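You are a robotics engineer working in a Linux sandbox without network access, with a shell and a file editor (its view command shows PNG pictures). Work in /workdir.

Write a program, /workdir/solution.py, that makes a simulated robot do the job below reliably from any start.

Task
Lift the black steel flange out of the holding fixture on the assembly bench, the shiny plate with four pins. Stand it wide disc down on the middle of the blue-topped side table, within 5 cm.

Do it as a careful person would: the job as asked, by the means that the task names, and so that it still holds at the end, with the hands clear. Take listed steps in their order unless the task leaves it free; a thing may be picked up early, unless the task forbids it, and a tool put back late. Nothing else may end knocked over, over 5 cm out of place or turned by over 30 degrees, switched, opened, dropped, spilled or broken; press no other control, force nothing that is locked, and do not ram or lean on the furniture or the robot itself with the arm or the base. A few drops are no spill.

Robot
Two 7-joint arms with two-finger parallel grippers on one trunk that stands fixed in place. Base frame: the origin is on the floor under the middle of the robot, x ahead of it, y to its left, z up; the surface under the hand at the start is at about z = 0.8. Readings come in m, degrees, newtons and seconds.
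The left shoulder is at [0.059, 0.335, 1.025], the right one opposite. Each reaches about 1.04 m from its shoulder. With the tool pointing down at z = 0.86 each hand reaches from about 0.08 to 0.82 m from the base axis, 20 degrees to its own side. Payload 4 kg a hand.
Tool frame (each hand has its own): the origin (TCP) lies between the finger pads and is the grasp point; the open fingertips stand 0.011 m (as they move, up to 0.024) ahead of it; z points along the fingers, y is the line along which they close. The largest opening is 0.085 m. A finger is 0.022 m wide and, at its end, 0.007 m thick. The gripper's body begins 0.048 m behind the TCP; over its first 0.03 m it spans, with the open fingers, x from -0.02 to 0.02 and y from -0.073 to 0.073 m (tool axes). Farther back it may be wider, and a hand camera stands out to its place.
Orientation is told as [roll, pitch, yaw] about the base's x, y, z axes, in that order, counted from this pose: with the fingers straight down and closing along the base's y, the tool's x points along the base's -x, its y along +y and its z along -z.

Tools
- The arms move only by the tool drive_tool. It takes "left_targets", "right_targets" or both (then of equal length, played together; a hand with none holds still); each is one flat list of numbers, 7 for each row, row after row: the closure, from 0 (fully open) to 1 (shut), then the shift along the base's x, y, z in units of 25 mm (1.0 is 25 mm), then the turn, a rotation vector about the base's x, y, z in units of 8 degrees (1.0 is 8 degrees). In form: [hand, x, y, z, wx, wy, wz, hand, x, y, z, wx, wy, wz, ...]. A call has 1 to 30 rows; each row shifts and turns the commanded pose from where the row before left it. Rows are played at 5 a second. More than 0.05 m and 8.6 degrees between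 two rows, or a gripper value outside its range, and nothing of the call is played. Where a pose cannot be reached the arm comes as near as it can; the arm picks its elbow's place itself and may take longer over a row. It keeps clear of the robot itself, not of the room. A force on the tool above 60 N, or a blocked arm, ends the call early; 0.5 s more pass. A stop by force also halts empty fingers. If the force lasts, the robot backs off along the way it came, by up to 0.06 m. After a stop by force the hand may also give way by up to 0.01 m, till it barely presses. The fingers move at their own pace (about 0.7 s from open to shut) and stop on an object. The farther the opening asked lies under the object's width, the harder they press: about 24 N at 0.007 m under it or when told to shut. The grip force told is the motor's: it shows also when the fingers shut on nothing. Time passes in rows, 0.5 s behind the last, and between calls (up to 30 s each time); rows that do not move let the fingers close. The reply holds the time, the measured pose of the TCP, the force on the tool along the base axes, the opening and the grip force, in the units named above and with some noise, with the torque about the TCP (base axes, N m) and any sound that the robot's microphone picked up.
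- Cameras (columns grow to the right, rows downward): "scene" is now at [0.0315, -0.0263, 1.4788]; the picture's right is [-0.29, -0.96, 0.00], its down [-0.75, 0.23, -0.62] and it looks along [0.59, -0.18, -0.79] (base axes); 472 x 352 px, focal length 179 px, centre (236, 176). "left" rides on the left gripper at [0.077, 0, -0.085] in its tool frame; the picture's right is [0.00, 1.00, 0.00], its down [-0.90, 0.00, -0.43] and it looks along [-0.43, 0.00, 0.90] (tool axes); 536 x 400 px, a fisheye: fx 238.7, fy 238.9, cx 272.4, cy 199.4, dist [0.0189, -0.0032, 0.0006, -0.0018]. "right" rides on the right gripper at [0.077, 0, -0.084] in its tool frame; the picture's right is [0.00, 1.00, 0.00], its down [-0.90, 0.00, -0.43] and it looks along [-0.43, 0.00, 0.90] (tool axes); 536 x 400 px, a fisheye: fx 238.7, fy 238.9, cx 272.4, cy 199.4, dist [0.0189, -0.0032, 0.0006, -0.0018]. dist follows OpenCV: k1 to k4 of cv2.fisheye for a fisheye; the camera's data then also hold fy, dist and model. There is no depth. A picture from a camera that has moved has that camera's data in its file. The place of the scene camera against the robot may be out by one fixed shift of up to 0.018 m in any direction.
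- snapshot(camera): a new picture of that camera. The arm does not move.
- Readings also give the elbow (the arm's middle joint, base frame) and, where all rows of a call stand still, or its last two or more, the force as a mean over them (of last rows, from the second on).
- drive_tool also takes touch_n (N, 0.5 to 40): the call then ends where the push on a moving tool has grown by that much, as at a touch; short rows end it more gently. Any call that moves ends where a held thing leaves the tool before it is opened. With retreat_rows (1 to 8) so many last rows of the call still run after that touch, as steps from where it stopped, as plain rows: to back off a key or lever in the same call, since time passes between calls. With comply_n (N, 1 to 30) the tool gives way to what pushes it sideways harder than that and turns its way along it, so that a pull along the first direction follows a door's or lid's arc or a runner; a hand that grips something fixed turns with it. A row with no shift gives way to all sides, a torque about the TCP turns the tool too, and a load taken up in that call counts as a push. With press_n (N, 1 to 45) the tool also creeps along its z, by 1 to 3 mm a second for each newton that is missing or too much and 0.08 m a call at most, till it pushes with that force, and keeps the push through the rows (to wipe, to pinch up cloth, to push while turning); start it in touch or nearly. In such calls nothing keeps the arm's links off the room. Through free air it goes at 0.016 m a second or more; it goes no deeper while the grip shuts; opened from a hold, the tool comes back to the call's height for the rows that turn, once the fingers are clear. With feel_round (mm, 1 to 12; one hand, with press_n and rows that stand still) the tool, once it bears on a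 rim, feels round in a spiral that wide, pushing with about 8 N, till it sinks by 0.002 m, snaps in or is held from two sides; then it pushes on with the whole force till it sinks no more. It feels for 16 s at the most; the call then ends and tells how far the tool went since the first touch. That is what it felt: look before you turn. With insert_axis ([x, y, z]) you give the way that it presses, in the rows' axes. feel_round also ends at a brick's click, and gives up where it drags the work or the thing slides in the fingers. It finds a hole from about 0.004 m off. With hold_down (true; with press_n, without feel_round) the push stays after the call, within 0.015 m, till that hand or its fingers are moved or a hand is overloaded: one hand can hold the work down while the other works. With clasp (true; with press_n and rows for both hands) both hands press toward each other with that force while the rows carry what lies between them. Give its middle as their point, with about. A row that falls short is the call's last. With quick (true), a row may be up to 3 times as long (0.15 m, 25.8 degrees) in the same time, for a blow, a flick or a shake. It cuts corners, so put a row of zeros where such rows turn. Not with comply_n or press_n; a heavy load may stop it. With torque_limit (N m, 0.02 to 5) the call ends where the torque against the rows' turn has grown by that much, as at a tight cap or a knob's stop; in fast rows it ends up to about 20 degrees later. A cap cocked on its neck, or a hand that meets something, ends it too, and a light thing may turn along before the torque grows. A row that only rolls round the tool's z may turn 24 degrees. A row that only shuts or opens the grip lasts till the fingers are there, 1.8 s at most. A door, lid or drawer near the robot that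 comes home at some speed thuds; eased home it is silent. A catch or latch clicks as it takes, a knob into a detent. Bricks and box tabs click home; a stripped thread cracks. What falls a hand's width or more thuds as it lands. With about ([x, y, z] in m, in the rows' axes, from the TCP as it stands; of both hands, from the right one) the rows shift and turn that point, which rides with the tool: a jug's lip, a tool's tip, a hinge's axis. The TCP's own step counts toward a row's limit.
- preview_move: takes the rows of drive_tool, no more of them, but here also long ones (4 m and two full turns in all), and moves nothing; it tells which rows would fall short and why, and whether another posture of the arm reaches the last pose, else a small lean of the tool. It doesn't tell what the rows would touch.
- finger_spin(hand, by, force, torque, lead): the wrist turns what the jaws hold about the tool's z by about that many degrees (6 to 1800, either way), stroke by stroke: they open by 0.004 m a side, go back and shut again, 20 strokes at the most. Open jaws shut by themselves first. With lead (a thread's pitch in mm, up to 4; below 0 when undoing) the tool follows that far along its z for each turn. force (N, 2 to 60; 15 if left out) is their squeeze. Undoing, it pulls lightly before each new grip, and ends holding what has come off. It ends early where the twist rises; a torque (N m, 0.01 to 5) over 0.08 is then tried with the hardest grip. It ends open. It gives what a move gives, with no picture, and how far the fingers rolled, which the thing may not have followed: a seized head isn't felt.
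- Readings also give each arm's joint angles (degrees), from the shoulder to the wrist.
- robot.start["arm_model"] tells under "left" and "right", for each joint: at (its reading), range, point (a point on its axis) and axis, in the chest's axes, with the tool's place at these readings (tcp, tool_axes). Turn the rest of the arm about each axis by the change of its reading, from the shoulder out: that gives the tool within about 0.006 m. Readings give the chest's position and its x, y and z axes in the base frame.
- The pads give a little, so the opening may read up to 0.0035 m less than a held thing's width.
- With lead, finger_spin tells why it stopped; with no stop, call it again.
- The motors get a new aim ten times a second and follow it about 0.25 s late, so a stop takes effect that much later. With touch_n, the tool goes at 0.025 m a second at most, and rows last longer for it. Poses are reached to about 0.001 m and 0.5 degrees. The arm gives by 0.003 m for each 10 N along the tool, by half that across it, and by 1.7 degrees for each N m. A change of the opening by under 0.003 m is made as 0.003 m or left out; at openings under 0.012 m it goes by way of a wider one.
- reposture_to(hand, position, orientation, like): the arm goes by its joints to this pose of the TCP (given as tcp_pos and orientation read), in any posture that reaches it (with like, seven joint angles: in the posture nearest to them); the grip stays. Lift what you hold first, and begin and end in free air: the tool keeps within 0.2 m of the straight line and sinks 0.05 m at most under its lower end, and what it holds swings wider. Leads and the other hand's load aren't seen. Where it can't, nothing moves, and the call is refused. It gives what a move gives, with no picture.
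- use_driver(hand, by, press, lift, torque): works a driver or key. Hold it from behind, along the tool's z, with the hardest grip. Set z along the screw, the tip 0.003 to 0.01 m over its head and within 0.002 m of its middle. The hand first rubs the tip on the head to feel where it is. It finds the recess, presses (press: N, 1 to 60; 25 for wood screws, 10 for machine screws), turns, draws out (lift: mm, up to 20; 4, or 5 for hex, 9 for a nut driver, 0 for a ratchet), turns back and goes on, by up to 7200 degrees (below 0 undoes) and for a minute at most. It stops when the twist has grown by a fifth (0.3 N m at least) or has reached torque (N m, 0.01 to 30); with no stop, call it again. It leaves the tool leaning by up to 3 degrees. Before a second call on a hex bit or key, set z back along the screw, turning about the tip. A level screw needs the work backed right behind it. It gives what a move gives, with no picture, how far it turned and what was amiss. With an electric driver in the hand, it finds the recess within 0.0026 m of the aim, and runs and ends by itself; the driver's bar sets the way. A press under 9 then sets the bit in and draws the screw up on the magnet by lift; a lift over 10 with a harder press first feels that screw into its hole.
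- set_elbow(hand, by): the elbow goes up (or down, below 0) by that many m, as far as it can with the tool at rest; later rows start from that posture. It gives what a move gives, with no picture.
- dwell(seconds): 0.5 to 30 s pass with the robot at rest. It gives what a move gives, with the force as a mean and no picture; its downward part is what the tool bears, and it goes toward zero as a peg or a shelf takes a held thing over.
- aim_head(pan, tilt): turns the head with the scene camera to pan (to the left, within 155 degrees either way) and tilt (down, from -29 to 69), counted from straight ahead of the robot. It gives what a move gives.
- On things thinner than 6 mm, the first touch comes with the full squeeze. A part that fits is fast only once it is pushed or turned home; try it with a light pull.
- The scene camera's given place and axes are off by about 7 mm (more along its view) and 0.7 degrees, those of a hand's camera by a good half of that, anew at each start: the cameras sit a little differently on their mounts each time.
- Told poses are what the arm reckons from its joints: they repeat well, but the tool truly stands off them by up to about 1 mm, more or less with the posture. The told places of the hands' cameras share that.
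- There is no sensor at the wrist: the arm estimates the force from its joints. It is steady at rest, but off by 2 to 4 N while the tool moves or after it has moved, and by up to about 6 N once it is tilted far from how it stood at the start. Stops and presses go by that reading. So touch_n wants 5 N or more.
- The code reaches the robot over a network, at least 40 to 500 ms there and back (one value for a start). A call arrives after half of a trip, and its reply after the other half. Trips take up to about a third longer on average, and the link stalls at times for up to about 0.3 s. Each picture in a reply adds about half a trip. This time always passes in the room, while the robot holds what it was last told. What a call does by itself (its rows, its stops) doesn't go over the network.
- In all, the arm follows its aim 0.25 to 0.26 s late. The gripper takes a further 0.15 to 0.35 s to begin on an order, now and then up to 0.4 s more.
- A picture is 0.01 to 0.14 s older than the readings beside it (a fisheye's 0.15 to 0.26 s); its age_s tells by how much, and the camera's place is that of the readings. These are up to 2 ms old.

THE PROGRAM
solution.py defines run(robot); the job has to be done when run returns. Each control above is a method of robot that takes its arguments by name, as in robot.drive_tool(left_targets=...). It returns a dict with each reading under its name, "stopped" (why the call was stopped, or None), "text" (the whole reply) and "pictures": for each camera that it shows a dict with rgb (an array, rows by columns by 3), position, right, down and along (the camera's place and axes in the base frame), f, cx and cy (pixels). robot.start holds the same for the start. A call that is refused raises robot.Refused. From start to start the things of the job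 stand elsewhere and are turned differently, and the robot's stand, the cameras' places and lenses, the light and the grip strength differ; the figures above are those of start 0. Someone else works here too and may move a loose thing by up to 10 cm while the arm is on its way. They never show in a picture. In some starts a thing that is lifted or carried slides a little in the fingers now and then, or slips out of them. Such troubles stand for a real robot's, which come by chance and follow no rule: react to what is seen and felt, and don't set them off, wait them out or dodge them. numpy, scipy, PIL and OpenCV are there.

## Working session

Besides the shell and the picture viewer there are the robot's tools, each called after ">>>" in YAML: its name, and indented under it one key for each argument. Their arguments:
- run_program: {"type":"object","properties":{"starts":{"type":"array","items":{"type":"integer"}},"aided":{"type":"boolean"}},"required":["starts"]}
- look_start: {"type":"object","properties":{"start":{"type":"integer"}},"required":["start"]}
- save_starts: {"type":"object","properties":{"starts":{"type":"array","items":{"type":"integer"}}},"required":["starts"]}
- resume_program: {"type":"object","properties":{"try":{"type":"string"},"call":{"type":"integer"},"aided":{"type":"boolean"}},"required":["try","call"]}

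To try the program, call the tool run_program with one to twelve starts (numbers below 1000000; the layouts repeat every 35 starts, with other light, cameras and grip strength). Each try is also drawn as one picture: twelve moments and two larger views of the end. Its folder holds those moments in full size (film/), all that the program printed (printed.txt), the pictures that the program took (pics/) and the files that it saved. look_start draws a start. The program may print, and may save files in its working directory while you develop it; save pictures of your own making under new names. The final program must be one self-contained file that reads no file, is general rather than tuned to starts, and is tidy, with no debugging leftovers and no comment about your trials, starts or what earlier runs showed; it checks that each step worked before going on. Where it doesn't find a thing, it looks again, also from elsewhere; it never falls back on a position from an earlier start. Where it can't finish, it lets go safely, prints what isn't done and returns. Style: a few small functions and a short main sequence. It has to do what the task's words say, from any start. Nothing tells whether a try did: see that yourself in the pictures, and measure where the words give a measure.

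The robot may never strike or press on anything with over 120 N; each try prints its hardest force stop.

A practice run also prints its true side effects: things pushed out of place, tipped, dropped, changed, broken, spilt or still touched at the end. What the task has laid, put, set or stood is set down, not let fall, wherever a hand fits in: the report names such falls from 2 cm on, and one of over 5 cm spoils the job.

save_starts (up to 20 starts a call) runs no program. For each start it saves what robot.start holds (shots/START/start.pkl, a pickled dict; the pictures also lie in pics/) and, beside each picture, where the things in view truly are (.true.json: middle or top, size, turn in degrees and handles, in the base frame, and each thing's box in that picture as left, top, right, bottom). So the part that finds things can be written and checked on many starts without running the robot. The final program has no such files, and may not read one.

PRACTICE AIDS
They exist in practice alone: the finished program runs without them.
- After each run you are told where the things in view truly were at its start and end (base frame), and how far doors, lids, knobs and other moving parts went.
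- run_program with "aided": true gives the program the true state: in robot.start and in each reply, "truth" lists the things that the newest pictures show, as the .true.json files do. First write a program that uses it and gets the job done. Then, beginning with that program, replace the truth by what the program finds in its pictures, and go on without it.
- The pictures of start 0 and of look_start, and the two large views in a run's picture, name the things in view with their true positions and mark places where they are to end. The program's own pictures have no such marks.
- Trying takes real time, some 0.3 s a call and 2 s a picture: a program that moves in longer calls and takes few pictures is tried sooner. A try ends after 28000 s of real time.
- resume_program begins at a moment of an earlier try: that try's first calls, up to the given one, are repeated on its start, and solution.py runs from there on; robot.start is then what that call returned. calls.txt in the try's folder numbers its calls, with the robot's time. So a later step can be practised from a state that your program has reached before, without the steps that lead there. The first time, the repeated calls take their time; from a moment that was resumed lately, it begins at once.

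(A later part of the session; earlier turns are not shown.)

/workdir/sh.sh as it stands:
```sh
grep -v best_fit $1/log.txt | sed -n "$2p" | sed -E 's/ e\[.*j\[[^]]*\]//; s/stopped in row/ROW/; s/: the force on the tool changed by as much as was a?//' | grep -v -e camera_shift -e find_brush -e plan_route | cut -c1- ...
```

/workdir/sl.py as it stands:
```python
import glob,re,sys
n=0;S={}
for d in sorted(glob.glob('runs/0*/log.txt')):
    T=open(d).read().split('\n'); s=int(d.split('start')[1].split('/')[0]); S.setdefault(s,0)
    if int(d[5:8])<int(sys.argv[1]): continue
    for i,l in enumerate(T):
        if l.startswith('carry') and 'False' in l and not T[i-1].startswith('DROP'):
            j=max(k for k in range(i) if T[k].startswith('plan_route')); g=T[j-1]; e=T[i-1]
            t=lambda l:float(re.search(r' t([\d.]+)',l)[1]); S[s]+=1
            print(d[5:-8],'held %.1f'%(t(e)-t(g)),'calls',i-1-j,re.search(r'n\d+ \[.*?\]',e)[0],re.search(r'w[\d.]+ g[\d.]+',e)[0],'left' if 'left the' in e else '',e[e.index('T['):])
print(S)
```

>>> run_program:
  starts: [44,40,42,47,9,5,7,12,22,26,13,57]
  aided: true

```text
start 44: the program ran to its end; ended at 240 s after 102 calls; force stops 0; side effects: none; picture: runs/022_start44/film.png
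truly, at the start (base frame, m): dark drive flange middle [0.54, -0.567, 0.902], turned -92.0 degrees; side table top [0.69, 0.22, 0.8], turned 90.0 degrees; grease brush middle [0.428, -0.18, 0.936], turned 90.0 degrees; brush pot middle [0.428, -0.18, 0.89], turned 90.0 degrees; air valve middle [0.474, -0.755, 0.906], turned to 0.0 degrees (shut 0.0, open 90.0)
truly, at the end (base frame, m): dark drive flange middle [0.694, 0.226, 0.832], turned 5.0 degrees; side table top [0.69, 0.22, 0.8], turned 90.0 degrees; grease brush middle [0.428, -0.18, 0.936], turned 90.0 degrees; brush pot middle [0.428, -0.18, 0.89], turned 90.0 degrees; air valve middle [0.474, -0.755, 0.906], turned to 0.0 degrees (shut 0.0, open 90.0)
truly, parts that move: air valve turns from 0 (shut) to 90 (open) degrees: 0 at the start, 0 to 0 on the way, 0 at the end; check button slides from 0 (shut) to 4 (open) mm: -0 at the start, -0 to -0 on the way, -0 at the end
The flange stands on the middle of the side table.

start 40: the program ran to its end; ended at 105 s after 39 calls; force stops 0; side effects: none; picture: runs/022_start40/film.png
truly, at the start (base frame, m): dark drive flange middle [0.581, -0.405, 0.902], turned 106.0 degrees; side table top [0.74, 0.27, 0.8], turned 90.0 degrees; grease brush middle [0.536, -0.13, 0.936], turned 90.0 degrees; brush pot middle [0.536, -0.13, 0.89], turned 90.0 degrees
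truly, at the end (base frame, m): dark drive flange middle [0.745, 0.266, 0.832], turned 175.0 degrees; side table top [0.74, 0.27, 0.8], turned 90.0 degrees; grease brush middle [0.536, -0.13, 0.936], turned 90.0 degrees; air valve middle [0.523, -0.705, 0.906], turned to 0.0 degrees (shut 0.0, open 90.0); brush pot middle [0.536, -0.13, 0.89], turned 90.0 degrees
truly, parts that move: air valve turns from 0 (shut) to 90 (open) degrees: 0 at the start, 0 to 0 on the way, 0 at the end; check button slides from 0 (shut) to 4 (open) mm: -0 at the start, -0 to -0 on the way, -0 at the end
The flange stands on the middle of the side table.

start 42: the program ran to its end; ended at 140 s after 50 calls; force stops 0; side effects: none; picture: runs/022_start42/film.png
truly, at the start (base frame, m): dark drive flange middle [0.809, 0.285, 0.902], turned -179.0 degrees; side table top [0.66, -0.42, 0.8], turned -90.0 degrees
truly, at the end (base frame, m): dark drive flange middle [0.664, -0.424, 0.832], turned 96.0 degrees; side table top [0.66, -0.42, 0.8], turned -90.0 degrees
truly, parts that move: air valve turns from 0 (shut) to 90 (open) degrees: 0 at the start, 0 to 0 on the way, 0 at the end; check button slides from 0 (shut) to 4 (open) mm: -0 at the start, -0 to -0 on the way, -0 at the end
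The flange stands on the middle of the side table.

start 47: the program ran to its end; ended at 109 s after 38 calls; force stops 0; side effects: none; picture: runs/022_start47/film.png
truly, at the start (base frame, m): dark drive flange middle [0.799, 0.369, 0.902], turned 90.0 degrees; side table top [0.66, -0.32, 0.8], turned -90.0 degrees
truly, at the end (base frame, m): dark drive flange middle [0.658, -0.32, 0.832], turned 14.0 degrees; side table top [0.66, -0.32, 0.8], turned -90.0 degrees
truly, parts that move: air valve turns from 0 (shut) to 90 (open) degrees: 0 at the start, 0 to 0 on the way, 0 at the end; check button slides from 0 (shut) to 4 (open) mm: -0 at the start, -0 to -0 on the way, -0 at the end
The flange stands on the middle of the side table.

start 9: the program ran to its end; ended at 104 s after 37 calls; force stops 0; side effects: none; picture: runs/022_start9/film.png
truly, at the start (base frame, m): dark drive flange middle [0.54, -0.567, 0.902], turned -92.0 degrees; side table top [0.69, 0.22, 0.8], turned 90.0 degrees; grease brush middle [0.428, -0.18, 0.936], turned 90.0 degrees; brush pot middle [0.428, -0.18, 0.89], turned 90.0 degrees
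truly, at the end (base frame, m): dark drive flange middle [0.689, 0.226, 0.832], turned -2.0 degrees; side table top [0.69, 0.22, 0.8], turned 90.0 degrees; grease brush middle [0.428, -0.18, 0.936], turned 90.0 degrees; brush pot middle [0.428, -0.18, 0.89], turned 90.0 degrees
truly, parts that move: air valve turns from 0 (shut) to 90 (open) degrees: 0 at the start, 0 to 0 on the way, 0 at the end; check button slides from 0 (shut) to 4 (open) mm: -0 at the start, -0 to -0 on the way, -0 at the end
The flange stands on the middle of the side table.

start 5: the program ran to its end; ended at 113 s after 37 calls; force stops 0; side effects: none; picture: runs/022_start5/film.png
truly, at the start (base frame, m): dark drive flange middle [0.581, -0.405, 0.902], turned 106.0 degrees; side table top [0.74, 0.27, 0.8], turned 90.0 degrees; grease brush middle [0.536, -0.13, 0.936], turned 90.0 degrees; brush pot middle [0.536, -0.13, 0.89], turned 90.0 degrees
truly, at the end (base frame, m): dark drive flange middle [0.741, 0.27, 0.832], turned 173.0 degrees; side table top [0.74, 0.27, 0.8], turned 90.0 degrees; grease brush middle [0.536, -0.13, 0.936], turned 90.0 degrees; air valve middle [0.524, -0.705, 0.906], turned to 0.0 degrees (shut 0.0, open 90.0); brush pot middle [0.536, -0.13, 0.89], turned 90.0 degrees
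truly, parts that move: air valve turns from 0 (shut) to 90 (open) degrees: 0 at the start, 0 to 0 on the way, 0 at the end; check button slides from 0 (shut) to 4 (open) mm: -0 at the start, -0 to -0 on the way, -0 at the end
The flange stands on the middle of the side table.

start 7: the program ran to its end; ended at 112 s after 38 calls; force stops 0; side effects: none; picture: runs/022_start7/film.png
truly, at the start (base frame, m): dark drive flange middle [0.809, 0.285, 0.902], turned -179.0 degrees; side table top [0.66, -0.42, 0.8], turned -90.0 degrees
truly, at the end (base frame, m): dark drive flange middle [0.659, -0.423, 0.832], turned 97.0 degrees; side table top [0.66, -0.42, 0.8], turned -90.0 degrees
truly, parts that move: air valve turns from 0 (shut) to 90 (open) degrees: 0 at the start, 0 to 0 on the way, 0 at the end; check button slides from 0 (shut) to 4 (open) mm: -0 at the start, -0 to -0 on the way, -0 at the end
The flange stands on the middle of the side table.

start 12: the program ran to its end; ended at 111 s after 42 calls; force stops 0; side effects: none; picture: runs/022_start12/film.png
truly, at the start (base frame, m): dark drive flange middle [0.799, 0.369, 0.902], turned 90.0 degrees; side table top [0.66, -0.32, 0.8], turned -90.0 degrees
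truly, at the end (base frame, m): dark drive flange middle [0.659, -0.323, 0.832], turned 18.0 degrees; side table top [0.66, -0.32, 0.8], turned -90.0 degrees
truly, parts that move: air valve turns from 0 (shut) to 90 (open) degrees: 0 at the start, 0 to 0 on the way, 0 at the end; check button slides from 0 (shut) to 4 (open) mm: -0 at the start, -0 to -0 on the way, -0 at the end
The flange stands on the middle of the side table.

start 22: the program ran to its end; ended at 237 s after 97 calls; force stops 0; side effects: none; picture: runs/022_start22/film.png
truly, at the start (base frame, m): dark drive flange middle [0.807, 0.365, 0.902], turned -84.0 degrees; side table top [0.66, -0.32, 0.8], turned -90.0 degrees
truly, at the end (base frame, m): dark drive flange middle [0.654, -0.322, 0.832], turned -157.0 degrees; side table top [0.66, -0.32, 0.8], turned -90.0 degrees
truly, parts that move: air valve turns from 0 (shut) to 90 (open) degrees: 0 at the start, 0 to 0 on the way, 0 at the end; check button slides from 0 (shut) to 4 (open) mm: -0 at the start, -0 to -0 on the way, -0 at the end
The flange stands on the middle of the side table.

start 26: the program ran to its end; ended at 104 s after 38 calls; force stops 0; side effects: none; picture: runs/022_start26/film.png
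truly, at the start (base frame, m): dark drive flange middle [0.817, 0.334, 0.902], turned -95.0 degrees; side table top [0.66, -0.32, 0.8], turned -90.0 degrees
truly, at the end (base frame, m): dark drive flange middle [0.665, -0.32, 0.832], turned -164.0 degrees; side table top [0.66, -0.32, 0.8], turned -90.0 degrees
truly, parts that move: air valve turns from 0 (shut) to 90 (open) degrees: 0 at the start, 0 to 0 on the way, 0 at the end; check button slides from 0 (shut) to 4 (open) mm: -0 at the start, -0 to -0 on the way, -0 at the end
The flange stands on the middle of the side table.

start 13: the program ran to its end; ended at 112 s after 38 calls; force stops 0; side effects: none; picture: runs/022_start13/film.png
truly, at the start (base frame, m): dark drive flange middle [0.802, 0.302, 0.902], turned 85.0 degrees; side table top [0.66, -0.37, 0.8], turned -90.0 degrees
truly, at the end (base frame, m): dark drive flange middle [0.665, -0.366, 0.832], turned 36.0 degrees; side table top [0.66, -0.37, 0.8], turned -90.0 degrees
truly, parts that move: air valve turns from 0 (shut) to 90 (open) degrees: 0 at the start, 0 to 0 on the way, 0 at the end; check button slides from 0 (shut) to 4 (open) mm: -0 at the start, -0 to -0 on the way, -0 at the end
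The flange stands on the middle of the side table.

start 57: the program ran to its end; ended at 116 s after 42 calls; force stops 0; side effects: none; picture: runs/022_start57/film.png
truly, at the start (base frame, m): dark drive flange middle [0.807, 0.365, 0.902], turned -84.0 degrees; side table top [0.66, -0.32, 0.8], turned -90.0 degrees
truly, at the end (base frame, m): dark drive flange middle [0.657, -0.324, 0.832], turned -147.0 degrees; side table top [0.66, -0.32, 0.8], turned -90.0 degrees
truly, parts that move: air valve turns from 0 (shut) to 90 (open) degrees: 0 at the start, 0 to 0 on the way, 0 at the end; check button slides from 0 (shut) to 4 (open) mm: -0 at the start, -0 to -0 on the way, -0 at the end
The flange stands on the middle of the side table.
```

```bash
cd /workdir && python3 sl.py 22 | head -30; sh sh.sh runs/022_start22 1,200 175 | grep -v "snap " | head -120
```

```text
  repos l t7.5 n0 [0.4995, 0.4122, 1.1946] F[-1.0, -0.5, -0.6] w0.0852 g0.1   T[0.807, 0.365, 0.902] 0
  repos r t15.9 n0 [0.5025, -0.4133, 1.1953] F[-0.6, 0.6, -0.4] w0.0852 g0.1   T[0.807, 0.365, 0.902] 0
find_table 0.0s Table([0.67, -0.325, 0.8], [[0.0, 1.0, 0.0], [-1.0, 0.0, 0.0]], [0.285, 0.34])
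  drive r t17.6 n4 [0.5772, -0.326, 1.2001] F[-1.8, -0.4, 0.3] w0.0852 g0.1   T[0.807, 0.365, 0.902] 0
find_table 0.0s Table([0.6525, -0.3225, 0.8], [[0.0, 1.0, 0.0], [-1.0, 0.0, 0.0]], [0.2825, 0.3325])
  drive r t19.4 n4 [0.5018, -0.4147, 1.1949] F[-1.0, 0.1, 0.9] w0.0852 g0.2   T[0.807, 0.365, 0.902] 0
  drive l t21.3 n5 [0.6536, 0.3836, 1.1099] F[-0.3, -0.6, -1.1] w0.0852 g0.0   T[0.807, 0.365, 0.902] 0
find_flange 1.2s Flange([0.8063, 0.3638, 0.872], [0.0, 0.0, 1.0])
find_posts 1.0s [[0.878, 0.4198, 0.872], [0.738, 0.4201, 0.872], [0.7376, 0.2801, 0.872], [0.8776, 0.2798, 0.872]]
plan_grasp 0.6s Grasp(2.274, 31.000, 0.043, 70)
  drive l t27.2 n5 [0.8062, 0.3639, 1.0037] F[0.2, 0.2, -0.6] w0.0664 g0.1   T[0.807, 0.365, 0.902] 0
  set_e l t30.8 n0 [0.8061, 0.3648, 1.0026] F[-0.7, -0.4, -1.4] w0.0664 g0.0   T[0.807, 0.365, 0.902] 0
find_flange 1.4s Flange([0.8066, 0.3646, 0.87], [0.0, 0.0, 1.0])
  drive l t36.9 n19 [0.8065, 0.3651, 0.9127] F[0.2, -0.1, -1.4] w0.0664 g0.0   T[0.807, 0.365, 0.902] 0
  drive l t39.6 n1 [0.8065, 0.3647, 0.913] F[-0.1, 0.1, 0.5] w0.0476 g39.4   T[0.807, 0.365, 0.902] 0
  drive l t46.8 n5 [0.8066, 0.3645, 0.9293] F[0.3, -0.7, -13.7] w0.0476 g40.1   T[0.807, 0.365, 0.919] 0
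  drive l t48.5 n8 [0.8067, 0.3644, 0.9768] F[0.1, -0.6, -1.5] w0.0092 g1.7 ROW 6 (left hand): the held thing left the tool; the commanded pose i  T[0.806, 0.365, 0.902] 0
carry 4.8s False
  drive l t50.1 n1 [0.8066, 0.3644, 0.9745] F[0.2, -0.8, -1.1] w0.0 g29.0   T[0.806, 0.365, 0.902] 0
  drive l t52.1 n1 [0.8065, 0.3644, 0.9745] F[0.3, -0.8, -1.1] w0.0664 g0.1   T[0.806, 0.365, 0.902] 0
  drive l t53.6 n4 [0.8064, 0.3641, 1.0546] F[0.1, -0.5, -1.2] w0.0664 g0.0   T[0.806, 0.365, 0.902] 0
let_go 0.0s False
  drive l t55.6 n6 [0.6513, 0.3581, 1.1122] F[0.1, -1.0, -1.5] w0.0852 g0.1   T[0.806, 0.365, 0.902] 0
find_flange 1.1s Flange([0.8043, 0.3627, 0.8696], [0.0, 0.0, 1.0])
plan_grasp 0.5s Grasp(2.198, 31.000, 0.043, 70)
  drive l t59.5 n5 [0.8038, 0.3624, 0.9994] F[0.4, -0.6, -0.2] w0.0664 g0.0   T[0.806, 0.365, 0.902] 0
find_flange 1.2s Flange([0.8061, 0.3632, 0.8692], [0.0, 0.0, 1.0])
  drive l t65.1 n18 [0.8069, 0.3636, 0.912] F[-0.9, -0.1, -0.2] w0.0664 g0.1   T[0.806, 0.365, 0.902] 0
  drive l t67.1 n1 [0.8064, 0.3643, 0.9129] F[0.0, 2.7, -0.7] w0.0476 g39.8   T[0.806, 0.364, 0.902] 0
  drive l t74.5 n5 [0.8062, 0.3632, 0.9307] F[0.3, -0.6, -12.9] w0.0472 g37.9   T[0.806, 0.363, 0.92] 1
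  drive l t76.3 n9 [0.8054, 0.3621, 0.9834] F[-0.9, 0.6, -1.2] w0.0044 g1.3 ROW 7 (left hand): the held thing left the tool; the commanded pose i  T[0.814, 0.356, 0.902] 0
carry 5.0s False
  drive l t77.9 n1 [0.8053, 0.3625, 0.9809] F[-0.7, 0.2, -1.1] w0.0 g31.4   T[0.814, 0.356, 0.902] 0
  drive l t79.6 n1 [0.8053, 0.3624, 0.9806] F[-0.7, 0.1, -1.0] w0.0664 g0.0   T[0.814, 0.356, 0.902] 0
  drive l t81.2 n5 [0.8054, 0.3624, 1.0613] F[-1.4, 0.4, -1.9] w0.0664 g0.0   T[0.814, 0.356, 0.902] 0
let_go 0.0s False
  drive l t82.8 n5 [0.6507, 0.3565, 1.1122] F[-1.3, 0.6, -1.0] w0.0852 g0.1   T[0.814, 0.356, 0.902] 0
find_flange 1.4s Flange([0.8117, 0.3545, 0.8682], [0.0, 0.0, 1.0])
plan_grasp 0.7s Grasp(1.554, 34.000, 0.043, 70)
  drive l t87.3 n5 [0.8118, 0.3545, 0.9986] F[-0.3, -0.9, -0.1] w0.0664 g0.0   T[0.814, 0.356, 0.902] 0
find_flange 1.7s Flange([0.814, 0.355, 0.869], [0.0, 0.0, 1.0])
  drive l t93.5 n18 [0.8143, 0.3551, 0.9112] F[0.4, -0.5, -0.4] w0.0664 g0.0   T[0.814, 0.356, 0.902] 0
  drive l t95.3 n1 [0.8142, 0.3556, 0.9113] F[1.0, 1.2, -0.4] w0.0464 g39.3   T[0.814, 0.356, 0.902] 0
  drive l t108.3 n5 [0.8135, 0.3554, 0.9305] F[0.7, -0.4, -13.1] w0.0464 g39.5   T[0.813, 0.356, 0.922] 0
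  drive l t111.1 n10 [0.8143, 0.3546, 1.0056] F[-0.5, -1.3, -14.0] w0.0464 g39.1   T[0.814, 0.355, 0.997] 1
  drive l t116.1 n18 [0.6956, 0.0561, 0.9273] F[0.0, -0.8, -12.8] w0.0464 g39.4   T[0.694, 0.057, 0.915] 6
  drive l t120.5 n18 [0.4493, -0.1701, 0.8758] F[1.0, -0.1, -12.0] w0.0464 g39.2   T[0.449, -0.169, 0.864] 6
carry 10.6s True
  drive l t124.2 n19 [0.4491, -0.1698, 0.8445] F[1.6, 0.7, -7.2] w0.0464 g39.6 ROW 15 (left hand)  T[0.449, -0.169, 0.833] 0
  drive l t126.2 n1 [0.4497, -0.1704, 0.8433] F[1.1, -0.2, -0.7] w0.066 g0.0   T[0.45, -0.17, 0.832] 0
  drive l t127.6 n4 [0.4504, -0.1701, 0.9229] F[1.3, -1.0, -1.3] w0.066 g0.1   T[0.45, -0.17, 0.832] 0
let_go 0.0s True
  drive l t132.6 n18 [0.4992, 0.4115, 1.1963] F[-0.7, -0.2, -1.4] w0.0852 g0.0   T[0.45, -0.17, 0.832] 0
  drive r t134.8 n8 [0.3951, -0.1919, 1.0394] F[-2.1, 1.5, 2.0] w0.0852 g0.1   T[0.45, -0.17, 0.832] 0
find_flange 2.7s Flange([0.4483, -0.1708, 0.7979], [0.0, 0.0, 1.0])
plan_grasp 0.1s Grasp(22.904, 13.000, 0.043, 10)
  drive r t139.4 n3 [0.4482, -0.1712, 0.9273] F[-3.2, -0.3, 0.7] w0.066 g0.0   T[0.45, -0.17, 0.832] 0
find_flange 2.3s Flange([0.4497, -0.1703, 0.7966], [0.0, 0.0, 1.0])
  drive r t146.1 n18 [0.4505, -0.1702, 0.8405] F[-1.4, 0.9, 1.6] w0.0664 g0.1   T[0.45, -0.17, 0.832] 0
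  drive r t148.1 n1 [0.4502, -0.1702, 0.8408] F[-1.9, 0.7, 1.1] w0.048 g40.2   T[0.45, -0.171, 0.832] 0
  drive r t150.0 n5 [0.4513, -0.1704, 0.8597] F[0.5, -0.1, 3.4] w0.048 g24.9   T[0.45, -0.171, 0.832] 0
carry 0.3s False
  drive r t150.9 n1 [0.4509, -0.1703, 0.8596] F[0.0, -0.5, 6.8] w0.048 g39.5   T[0.449, -0.171, 0.833] 0
  drive r t152.2 n13 [0.4502, -0.1705, 0.8592] F[-2.8, 0.6, 4.0] w0.048 g40.1 ROW 4 (right hand)  T[0.449, -0.171, 0.832] 0
  drive r t153.7 n1 [0.4501, -0.1704, 0.8592] F[-1.0, 0.9, 2.0] w0.0668 g0.1   T[0.449, -0.171, 0.832] 0
  drive r t155.1 n4 [0.4501, -0.171, 0.9396] F[-0.5, 2.5, 0.1] w0.0668 g0.1   T[0.449, -0.171, 0.832] 0
let_go 0.0s True
  drive r t156.8 n5 [0.3943, -0.194, 1.0393] F[-0.1, 1.0, 0.1] w0.0852 g0.2   T[0.449, -0.171, 0.832] 0
find_flange 1.9s Flange([0.4466, -0.1721, 0.7984], [0.0, 0.0, 1.0])
plan_grasp 0.0s Grasp(22.824, 13.000, 0.043, 10)
  drive r t160.5 n3 [0.4464, -0.1713, 0.9282] F[-1.1, 1.0, -0.7] w0.0664 g0.1   T[0.449, -0.171, 0.832] 0
find_flange 2.3s Flange([0.4485, -0.1713, 0.7967], [0.0, 0.0, 1.0])
  drive r t167.3 n18 [0.4487, -0.1721, 0.8406] F[-1.4, 1.8, 0.6] w0.0664 g0.1   T[0.449, -0.171, 0.832] 0
  drive r t169.0 n1 [0.4487, -0.1723, 0.8409] F[-1.2, 3.5, -0.1] w0.048 g39.6   T[0.449, -0.172, 0.832] 0
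  drive r t171.3 n5 [0.4491, -0.1709, 0.8576] F[0.4, -0.5, -12.9] w0.048 g39.4   T[0.449, -0.171, 0.849] 0
  drive r t172.6 n3 [0.4489, -0.1715, 0.8751] F[-1.9, -0.3, -12.6] w0.048 g39.5   T[0.449, -0.171, 0.867] 0
  drive r t174.5 n15 [0.5121, -0.2134, 0.8824] F[-0.8, 1.9, 1.0] w0.0 g23.6 ROW 6 (right hand): the held thing left the tool; the commanded pose   T[0.482, -0.207, 0.832] 0
carry 0.7s False
  drive r t175.3 n1 [0.5119, -0.2121, 0.8826] F[0.7, 1.5, 2.5] w0.0 g23.5   T[0.482, -0.207, 0.832] 0
  drive r t177.0 n1 [0.5111, -0.2121, 0.882] F[-1.9, 2.2, 1.4] w0.0668 g0.1   T[0.481, -0.206, 0.832] 0
  drive r t178.6 n5 [0.5105, -0.2132, 0.9619] F[0.6, 1.5, -2.0] w0.0668 g0.1   T[0.481, -0.206, 0.832] 0
let_go 0.0s False
  drive r t180.0 n4 [0.4531, -0.2291, 1.0409] F[-1.9, 1.8, -0.8] w0.0852 g0.0   T[0.481, -0.206, 0.832] 0
find_flange 1.9s Flange([0.4776, -0.2072, 0.8031], [0.0, 0.0, 1.0])
plan_grasp 0.0s Grasp(17.006, 13.000, 0.043, 10)
  drive r t183.7 n3 [0.4776, -0.2065, 0.9328] F[-0.3, -0.1, 2.1] w0.0664 g0.0   T[0.481, -0.206, 0.832] 0
find_flange 2.2s Flange([0.4787, -0.206, 0.8], [0.0, 0.0, 1.0])
  drive r t190.4 n18 [0.4789, -0.2058, 0.842] F[-0.1, 0.3, 1.8] w0.0664 g0.0   T[0.481, -0.206, 0.832] 0
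  drive r t192.3 n1 [0.4787, -0.2062, 0.8421] F[-0.3, -0.8, 1.3] w0.0476 g40.2   T[0.481, -0.206, 0.832] 0
  drive r t194.6 n5 [0.4786, -0.2064, 0.8612] F[-0.9, 0.5, -10.9] w0.0476 g39.7   T[0.48, -0.206, 0.852] 0
  drive r t195.7 n2 [0.4807, -0.2081, 0.8807] F[-4.8, -5.7, 14.7] w0.0436 g8.7   T[0.482, -0.208, 0.832] 0
carry 0.7s False
  drive r t197.0 n1 [0.4803, -0.2072, 0.8817] F[0.4, -3.7, 1.7] w0.0416 g38.8   T[0.482, -0.207, 0.832] 0
  drive r t198.4 n19 [0.4788, -0.2073, 0.8817] F[0.7, -0.8, -11.0] w0.0416 g38.7 ROW 4 (right hand)  T[0.48, -0.207, 0.833] 0
  drive r t200.3 n1 [0.4788, -0.2073, 0.8819] F[-0.7, 0.8, -0.2] w0.0664 g0.1   T[0.481, -0.206, 0.832] 0
  drive r t201.8 n4 [0.4785, -0.206, 0.9616] F[0.2, 0.0, -0.7] w0.0664 g0.2   T[0.481, -0.206, 0.832] 0
let_go 0.0s True
  drive r t203.2 n4 [0.4208, -0.2241, 1.0392] F[-1.7, -0.3, 1.5] w0.0852 g0.1   T[0.481, -0.206, 0.832] 0
find_flange 2.6s Flange([0.4776, -0.2078, 0.8041], [0.0, 0.0, 1.0])
plan_grasp 0.0s Grasp(16.932, 13.000, 0.043, 10)
  drive r t207.5 n3 [0.4781, -0.2078, 0.9342] F[-1.5, 0.1, -0.1] w0.0664 g0.0   T[0.481, -0.206, 0.832] 0
find_flange 2.0s Flange([0.4794, -0.2076, 0.8017], [0.0, 0.0, 1.0])
  drive r t214.0 n18 [0.4792, -0.2073, 0.8449] F[-0.3, 1.9, 0.0] w0.0664 g0.0   T[0.481, -0.206, 0.832] 0
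  drive r t215.9 n1 [0.479, -0.207, 0.8451] F[-1.1, 2.2, -0.2] w0.0476 g39.9   T[0.481, -0.206, 0.833] 0
  drive r t218.1 n5 [0.479, -0.2078, 0.8633] F[-0.2, 1.6, -12.7] w0.0476 g39.7   T[0.481, -0.207, 0.85] 0
  drive r t219.1 n2 [0.4792, -0.2075, 0.8753] F[-1.8, 0.5, -13.3] w0.0476 g39.3   T[0.481, -0.207, 0.863] 0
  drive r t223.1 n13 [0.652, -0.3217, 0.8756] F[-0.2, 2.5, -11.5] w0.0476 g39.6   T[0.654, -0.322, 0.863] 0
carry 0.5s True
  drive r t226.8 n19 [0.6519, -0.3218, 0.8455] F[-2.5, 0.8, -9.1] w0.0476 g39.1 ROW 15 (right hand)  T[0.654, -0.322, 0.833] 0
  drive r t229.3 n1 [0.6514, -0.3217, 0.8438] F[-1.5, 1.1, 0.5] w0.066 g0.1   T[0.654, -0.322, 0.832] 0
  drive r t230.9 n5 [0.6519, -0.3218, 0.9237] F[-1.9, -0.2, 0.2] w0.066 g0.1   T[0.654, -0.322, 0.832] 0
let_go 0.0s True
  drive r t233.4 n5 [0.5649, -0.323, 1.0402] F[-1.5, 2.1, -1.6] w0.0852 g0.1   T[0.654, -0.322, 0.832] 0
find_flange 1.8s Flange([0.651, -0.3217, 0.8034], [0.0, 0.0, 1.0])
  drive r t237.4 n6 [0.5018, -0.4143, 1.1952] F[-2.0, 0.6, 0.0] w0.0852 g0.0   T[0.654, -0.322, 0.832] 0Traceback (most recent call last):
  File "/workdir/sl.py", line 10, in <module>
    print(d[5:-8],'held %.1f'%(t(e)-t(g)),'calls',i-1-j,re.search(r'n\d+ \[.*?\]',e)[0],re.search(r'w[\d.]+ g[\d.]+',e)[0],'left' if 'left the' in e else '',e[e.index('T['):])
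                                    ~^^^
  File "/workdir/sl.py", line 9, in <lambda>
    t=lambda l:float(re.search(r' t([\d.]+)',l)[1]); S[s]+=1
                     ~~~~~~~~~~~~~~~~~~~~~~~~~~^^^
TypeError: 'NoneType' object is not subscriptable
```

```bash
cd /workdir && sh sh.sh runs/022_start44 1,220 175 | grep -v "snap " | head -130
```

```text
  repos l t7.8 n0 [0.5058, 0.4125, 1.1951] F[0.6, -0.4, -0.3] w0.085 g0.1   T[0.54, -0.567, 0.902] 0
  repos r t16.2 n0 [0.5069, -0.412, 1.1942] F[-0.8, -0.9, -0.9] w0.085 g0.0   T[0.54, -0.567, 0.902] 0
find_table 0.1s Table([0.6998, 0.2342, 0.8], [[0.011, 0.9999, 0.0], [-0.9999, 0.011, 0.0]], [0.2929, 0.3421])
  drive l t19.4 n6 [0.5972, 0.2513, 1.1999] F[0.4, -0.8, 0.1] w0.085 g0.0   T[0.54, -0.567, 0.902] 0
find_table 0.0s Table([0.6924, 0.2252, 0.8], [[0.9999, 0.0119, 0.0], [-0.0119, 0.9999, 0.0]], [0.3359, 0.2841])
  drive l t22.6 n6 [0.506, 0.4121, 1.195] F[0.7, -1.1, -0.6] w0.085 g0.0   T[0.54, -0.567, 0.902] 0
  drive r t25.1 n5 [0.4645, -0.5293, 1.1102] F[-0.5, 0.4, -0.6] w0.085 g0.0   T[0.54, -0.567, 0.902] 0
find_flange 1.3s Flange([0.5419, -0.5669, 0.8693], [0.0, 0.0, 1.0])
find_posts 0.9s [[0.6117, -0.3832, 0.8693], [0.4717, -0.383, 0.8693], [0.4715, -0.523, 0.8693], [0.6115, -0.5232, 0.8693]]
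plan_grasp 0.5s Grasp(-25.892, 13.000, 0.043, 10)
  drive r t30.2 n4 [0.5415, -0.5675, 0.9998] F[-0.7, -0.1, 0.7] w0.0663 g0.1   T[0.54, -0.567, 0.902] 0
find_flange 1.2s Flange([0.5407, -0.5662, 0.8683], [0.0, 0.0, 1.0])
  drive r t36.1 n18 [0.541, -0.5655, 0.9104] F[-0.2, 1.0, -0.8] w0.0663 g0.0   T[0.54, -0.567, 0.902] 0
  drive r t38.0 n1 [0.5408, -0.566, 0.9108] F[-0.4, 1.6, -1.6] w0.0476 g32.1   T[0.54, -0.567, 0.902] 0
  drive r t43.7 n7 [0.5403, -0.5764, 0.928] F[0.6, 0.4, -13.1] w0.0476 g31.8   T[0.539, -0.577, 0.92] 0
  drive r t46.2 n9 [0.5412, -0.5764, 0.9938] F[-0.8, 0.1, -13.2] w0.0476 g31.1   T[0.54, -0.577, 0.985] 0
  drive r t51.4 n18 [0.5654, -0.245, 0.945] F[0.1, 0.4, -13.0] w0.0476 g31.2   T[0.565, -0.246, 0.936] 1
  drive r t55.7 n18 [0.4889, 0.0679, 0.8753] F[-0.1, 0.1, -13.5] w0.0476 g31.4   T[0.489, 0.067, 0.867] 1
carry 3.6s True
  drive r t59.7 n19 [0.4884, 0.067, 0.8411] F[-0.1, 0.3, -9.8] w0.0476 g31.5 ROW 16 (right hand)  T[0.488, 0.066, 0.833] 0
  drive r t62.0 n1 [0.4882, 0.0676, 0.8401] F[-0.2, 0.2, -0.4] w0.0659 g0.0   T[0.489, 0.067, 0.832] 0
  drive r t63.6 n4 [0.4879, 0.0678, 0.9204] F[0.3, 0.6, -0.8] w0.0659 g0.1   T[0.489, 0.067, 0.832] 0
let_go 0.0s True
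  drive r t67.3 n15 [0.5072, -0.413, 1.1945] F[0.4, 0.4, -1.1] w0.085 g0.1   T[0.489, 0.067, 0.832] 0
  drive l t70.6 n9 [0.4367, 0.1017, 1.0405] F[1.5, -1.6, -1.7] w0.085 g0.1   T[0.489, 0.067, 0.832] 0
find_flange 1.6s Flange([0.4887, 0.0692, 0.8022], [0.0, 0.0, 1.0])
plan_grasp 0.4s Grasp(-31.911, 13.000, 0.043, 10)
  drive l t74.5 n3 [0.4883, 0.068, 0.9319] F[-0.2, 1.2, 0.2] w0.0663 g0.1   T[0.489, 0.067, 0.832] 0
find_flange 2.4s Flange([0.4885, 0.0684, 0.799], [0.0, 0.0, 1.0])
  drive l t82.0 n18 [0.4878, 0.0691, 0.8424] F[-0.1, -1.5, 0.5] w0.0659 g0.0 ROW 18 (left hand)  T[0.53, 0.126, 0.832] 0
  drive l t83.7 n1 [0.488, 0.0689, 0.8429] F[0.3, -0.9, 0.9] w0.0663 g0.0   T[0.53, 0.126, 0.832] 0
  drive l t85.5 n5 [0.4873, 0.068, 0.9229] F[1.1, -0.4, -1.6] w0.0663 g0.0   T[0.53, 0.126, 0.832] 0
let_go 0.0s False
  drive l t87.2 n5 [0.4372, 0.1002, 1.0396] F[2.0, -0.6, -0.2] w0.085 g0.0   T[0.53, 0.126, 0.832] 0
find_flange 1.8s Flange([0.5287, 0.1267, 0.8028], [0.0, 0.0, 1.0])
plan_grasp 0.0s Grasp(-24.032, 13.000, 0.043, 10)
  drive l t91.1 n4 [0.5292, 0.127, 0.933] F[0.1, -0.9, -1.1] w0.0663 g0.1   T[0.53, 0.126, 0.832] 0
find_flange 2.2s Flange([0.5292, 0.1264, 0.7997], [0.0, 0.0, 1.0])
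  drive l t98.2 n19 [0.528, 0.1261, 0.8424] F[-0.5, 0.5, 0.0] w0.0663 g0.1   T[0.53, 0.126, 0.832] 0
  drive l t100.3 n1 [0.5279, 0.126, 0.8428] F[-1.1, 0.9, 1.7] w0.0476 g31.8   T[0.53, 0.126, 0.832] 0
  drive l t102.2 n5 [0.5294, 0.1264, 0.8602] F[1.0, -0.8, -12.6] w0.0476 g31.9   T[0.531, 0.126, 0.85] 0
  drive l t104.0 n2 [0.5304, 0.1268, 0.881] F[-0.2, -0.3, 5.6] w0.0417 g31.3   T[0.532, 0.127, 0.832] 0
carry 0.0s False
  drive l t105.0 n1 [0.5305, 0.1269, 0.8809] F[0.2, 0.3, 6.0] w0.0417 g31.4   T[0.532, 0.127, 0.832] 0
  drive l t106.5 n19 [0.5305, 0.127, 0.8808] F[1.3, -1.7, -3.2] w0.0417 g31.4 ROW 4 (left hand)s  T[0.532, 0.127, 0.832] 0
  drive l t107.9 n1 [0.5295, 0.1261, 0.881] F[2.5, -0.9, -1.0] w0.0663 g0.0   T[0.532, 0.127, 0.832] 0
  drive l t109.5 n4 [0.529, 0.1262, 0.9607] F[1.0, -0.3, -1.2] w0.0663 g0.1   T[0.532, 0.127, 0.832] 0
let_go 0.0s True
  drive l t111.0 n4 [0.4716, 0.1519, 1.0401] F[1.8, 0.1, -0.4] w0.085 g0.1   T[0.532, 0.127, 0.832] 0
find_flange 2.6s Flange([0.5311, 0.1288, 0.8048], [0.0, 0.0, 1.0])
plan_grasp 0.1s Grasp(-23.708, 13.000, 0.043, 10)
  drive l t115.7 n3 [0.5314, 0.1281, 0.9345] F[1.5, 1.3, -0.8] w0.0663 g0.0   T[0.532, 0.127, 0.832] 0
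find_flange 2.0s Flange([0.5312, 0.1273, 0.7998], [0.0, 0.0, 1.0])
  drive l t122.6 n19 [0.5312, 0.1283, 0.8429] F[0.3, -0.2, -1.2] w0.0663 g0.1   T[0.532, 0.127, 0.832] 0
  drive l t124.6 n1 [0.5306, 0.1278, 0.8435] F[-0.4, -2.4, 0.4] w0.0476 g32.2   T[0.532, 0.127, 0.832] 0
  drive l t127.1 n5 [0.5315, 0.1274, 0.8609] F[1.0, 0.7, -12.8] w0.0476 g31.3   T[0.533, 0.127, 0.85] 0
  drive l t128.3 n2 [0.5314, 0.1266, 0.8757] F[0.4, 0.6, -13.1] w0.0476 g31.7   T[0.533, 0.126, 0.865] 0
  drive l t130.2 n12 [0.616, 0.1773, 0.8781] F[0.3, -0.7, -1.2] w0.0371 g0.1 ROW 7 (left hand): the held thing left the tool; the commanded pose i  T[0.572, 0.161, 0.832] 0
carry 0.0s False
  drive l t131.2 n1 [0.616, 0.1773, 0.8782] F[0.2, -0.1, -2.3] w0.0 g25.2   T[0.572, 0.161, 0.832] 0
  drive l t132.9 n1 [0.616, 0.1772, 0.878] F[0.1, -0.2, -2.3] w0.0659 g0.1   T[0.572, 0.161, 0.832] 0
  drive l t135.2 n4 [0.6162, 0.177, 0.957] F[0.2, -1.0, -0.4] w0.0659 g0.0   T[0.572, 0.161, 0.832] 0
let_go 0.0s False
  drive l t136.9 n4 [0.5359, 0.1997, 1.0403] F[0.9, -1.0, -1.6] w0.085 g0.0   T[0.572, 0.161, 0.832] 0
find_flange 1.7s Flange([0.5721, 0.1632, 0.8058], [0.0, 0.0, 1.0])
plan_grasp 0.0s Grasp(-18.587, 13.000, 0.043, 10)
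  drive l t140.7 n3 [0.5724, 0.1632, 0.9352] F[1.5, 0.0, 0.0] w0.0659 g0.1   T[0.572, 0.161, 0.832] 0
find_flange 1.4s Flange([0.5717, 0.1614, 0.8001], [0.0, 0.0, 1.0])
  drive l t147.2 n19 [0.5719, 0.1611, 0.8431] F[1.6, -0.4, 0.2] w0.0659 g0.0   T[0.572, 0.161, 0.832] 0
  drive l t149.2 n1 [0.5715, 0.1605, 0.8436] F[1.6, 0.3, 0.4] w0.0468 g31.1   T[0.572, 0.161, 0.832] 0
  drive l t151.7 n5 [0.5727, 0.161, 0.8643] F[5.1, -1.4, -3.1] w0.0464 g31.6   T[0.573, 0.162, 0.833] 0
carry 0.0s False
  drive l t152.7 n1 [0.572, 0.1613, 0.8644] F[3.2, -1.8, -0.6] w0.0464 g31.3   T[0.572, 0.162, 0.832] 0
  drive l t154.2 n14 [0.5707, 0.1615, 0.8644] F[0.5, -2.8, -4.0] w0.0464 g32.2 ROW 4 (left hand)s  T[0.57, 0.162, 0.833] 0
  drive l t156.0 n1 [0.5712, 0.1614, 0.8649] F[0.5, -0.5, -0.1] w0.0659 g0.0   T[0.571, 0.162, 0.832] 0
  drive l t157.6 n4 [0.5715, 0.1613, 0.9442] F[0.2, -1.0, -0.4] w0.0659 g0.0   T[0.571, 0.162, 0.832] 0
let_go 0.0s True
  drive l t159.3 n5 [0.5036, 0.1843, 1.0395] F[2.3, -0.4, -1.8] w0.085 g0.0   T[0.571, 0.162, 0.832] 0
find_flange 2.0s Flange([0.5697, 0.1639, 0.805], [0.0, 0.0, 1.0])
plan_grasp 0.0s Grasp(-18.598, 13.000, 0.043, 10)
  drive l t163.3 n3 [0.5705, 0.1633, 0.9357] F[1.2, 2.0, -1.1] w0.0659 g0.1   T[0.571, 0.162, 0.832] 0
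find_flange 1.8s Flange([0.5697, 0.1631, 0.7994], [0.0, 0.0, 1.0])
  drive l t170.2 n19 [0.5696, 0.1639, 0.8416] F[0.9, 0.7, 0.5] w0.0659 g0.1   T[0.571, 0.162, 0.832] 0
  drive l t172.0 n1 [0.5691, 0.1628, 0.8421] F[0.1, -0.8, 0.7] w0.0464 g31.7   T[0.571, 0.163, 0.832] 0
  drive l t174.3 n5 [0.5708, 0.163, 0.8646] F[4.0, -1.0, -2.0] w0.0464 g31.5   T[0.571, 0.163, 0.832] 0
carry 0.0s False
  drive l t175.2 n1 [0.5698, 0.1632, 0.8646] F[2.4, -0.7, -0.5] w0.0464 g32.0   T[0.57, 0.163, 0.832] 0
  drive l t176.7 n14 [0.5683, 0.1633, 0.8646] F[1.2, -1.6, -7.1] w0.0464 g31.5 ROW 4 (left hand)s  T[0.569, 0.164, 0.833] 0
  drive l t178.9 n1 [0.5676, 0.1638, 0.865] F[1.4, 0.4, -0.2] w0.0659 g0.0   T[0.569, 0.164, 0.832] 0
  drive l t180.5 n4 [0.5692, 0.1641, 0.945] F[1.0, 0.2, -2.2] w0.0659 g0.0   T[0.569, 0.164, 0.832] 0
let_go 0.0s True
  drive l t182.4 n5 [0.5025, 0.1856, 1.0401] F[1.5, -0.1, -0.3] w0.085 g0.1   T[0.569, 0.164, 0.832] 0
find_flange 1.6s Flange([0.5674, 0.1658, 0.8063], [0.0, 0.0, 1.0])
plan_grasp 0.0s Grasp(-18.484, 13.000, 0.043, 10)
  drive l t186.7 n3 [0.5675, 0.1659, 0.9365] F[0.9, -0.4, -1.7] w0.0659 g0.0   T[0.569, 0.164, 0.832] 0
find_flange 1.5s Flange([0.5674, 0.1646, 0.8009], [0.0, 0.0, 1.0])
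  drive l t193.1 n19 [0.5676, 0.1643, 0.8438] F[0.8, 0.3, -0.8] w0.0659 g0.0   T[0.569, 0.164, 0.832] 0
  drive l t195.0 n1 [0.5674, 0.1643, 0.8439] F[0.6, -2.7, -1.0] w0.0464 g32.0   T[0.569, 0.164, 0.832] 0
  drive l t196.9 n5 [0.5673, 0.1645, 0.8609] F[0.7, -1.4, -11.7] w0.0464 g32.3   T[0.568, 0.165, 0.85] 0
  drive l t198.1 n2 [0.5677, 0.1645, 0.8739] F[0.1, 0.7, -13.1] w0.0464 g32.6   T[0.569, 0.165, 0.863] 0
  drive l t200.0 n9 [0.6491, 0.2044, 0.8761] F[0.4, 0.8, 0.7] w0.0 g22.2 ROW 6 (left hand): the held thing left the tool; the commanded pose i  T[0.601, 0.184, 0.832] 0
carry 0.0s False
  drive l t200.9 n1 [0.6492, 0.2043, 0.876] F[0.2, 0.0, -0.2] w0.0 g26.3   T[0.601, 0.184, 0.832] 0
  drive l t202.7 n1 [0.6492, 0.2044, 0.876] F[0.2, 0.0, -0.3] w0.0667 g0.2   T[0.601, 0.184, 0.832] 0
  drive l t204.2 n4 [0.6491, 0.205, 0.9567] F[0.9, -0.7, -0.6] w0.0667 g0.0   T[0.601, 0.184, 0.832] 0
let_go 0.0s False
  drive l t206.1 n5 [0.5602, 0.2243, 1.039] F[1.7, -1.3, -1.6] w0.0846 g0.1   T[0.601, 0.184, 0.832] 0
find_flange 2.4s Flange([0.6004, 0.1866, 0.8051], [0.0, 0.0, 1.0])
plan_grasp 0.0s Grasp(-15.384, 13.000, 0.043, 10)
  drive l t210.5 n3 [0.6022, 0.1865, 0.9358] F[-0.7, 0.1, -0.4] w0.0667 g0.1   T[0.601, 0.184, 0.832] 0
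find_flange 2.1s Flange([0.5994, 0.1844, 0.7995], [0.0, 0.0, 1.0])
  drive l t217.5 n19 [0.5979, 0.1844, 0.8414] F[0.9, -0.2, 0.5] w0.0667 g0.0   T[0.601, 0.184, 0.832] 0
  drive l t219.4 n1 [0.5982, 0.1844, 0.842] F[0.8, -2.2, -1.0] w0.0472 g31.7   T[0.601, 0.184, 0.833] 0
  drive l t221.2 n5 [0.5992, 0.185, 0.8602] F[1.6, -0.9, -12.9] w0.0464 g29.3   T[0.601, 0.185, 0.849] 1
  drive l t222.3 n2 [0.5999, 0.1849, 0.8747] F[1.7, 0.2, -12.5] w0.0464 g29.1   T[0.602, 0.185, 0.863] 1
  drive l t224.7 n8 [0.693, 0.2257, 0.8738] F[0.1, -1.3, -12.8] w0.0464 g29.7   T[0.695, 0.226, 0.863] 1
carry 0.0s True
  drive l t228.4 n19 [0.6924, 0.2257, 0.8437] F[0.8, -0.2, -8.6] w0.0464 g29.0 ROW 15 (left hand)  T[0.695, 0.226, 0.833] 0
  drive l t231.4 n1 [0.6907, 0.2261, 0.8425] F[1.3, 0.4, -0.3] w0.0659 g0.1   T[0.694, 0.226, 0.832] 0
  drive l t232.9 n4 [0.6922, 0.2255, 0.9228] F[1.0, 0.7, -2.2] w0.0659 g0.0   T[0.694, 0.226, 0.832] 0
let_go 0.0s True
  drive l t235.7 n6 [0.5933, 0.2427, 1.04] F[1.0, 0.4, -0.8] w0.085 g0.2   T[0.694, 0.226, 0.832] 0
find_flange 2.0s Flange([0.6925, 0.2279, 0.8049], [0.0, 0.0, 1.0])
  drive l t240.4 n7 [0.5051, 0.4126, 1.1963] F[0.1, -1.2, -0.9] w0.085 g0.0   T[0.694, 0.226, 0.832] 0
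```

```bash
cd /workdir && cp main.py solution.py && cp main.py main_v4.py && (python3 -m pyflakes solution.py 2>&1 | head); awk 'length>120' solution.py; grep -n -i "truth\|open(\|pickle\|debug" solution.py; wc -l solution.py
```

```text
python3.13: No module named pyflakes
616 solution.py
```

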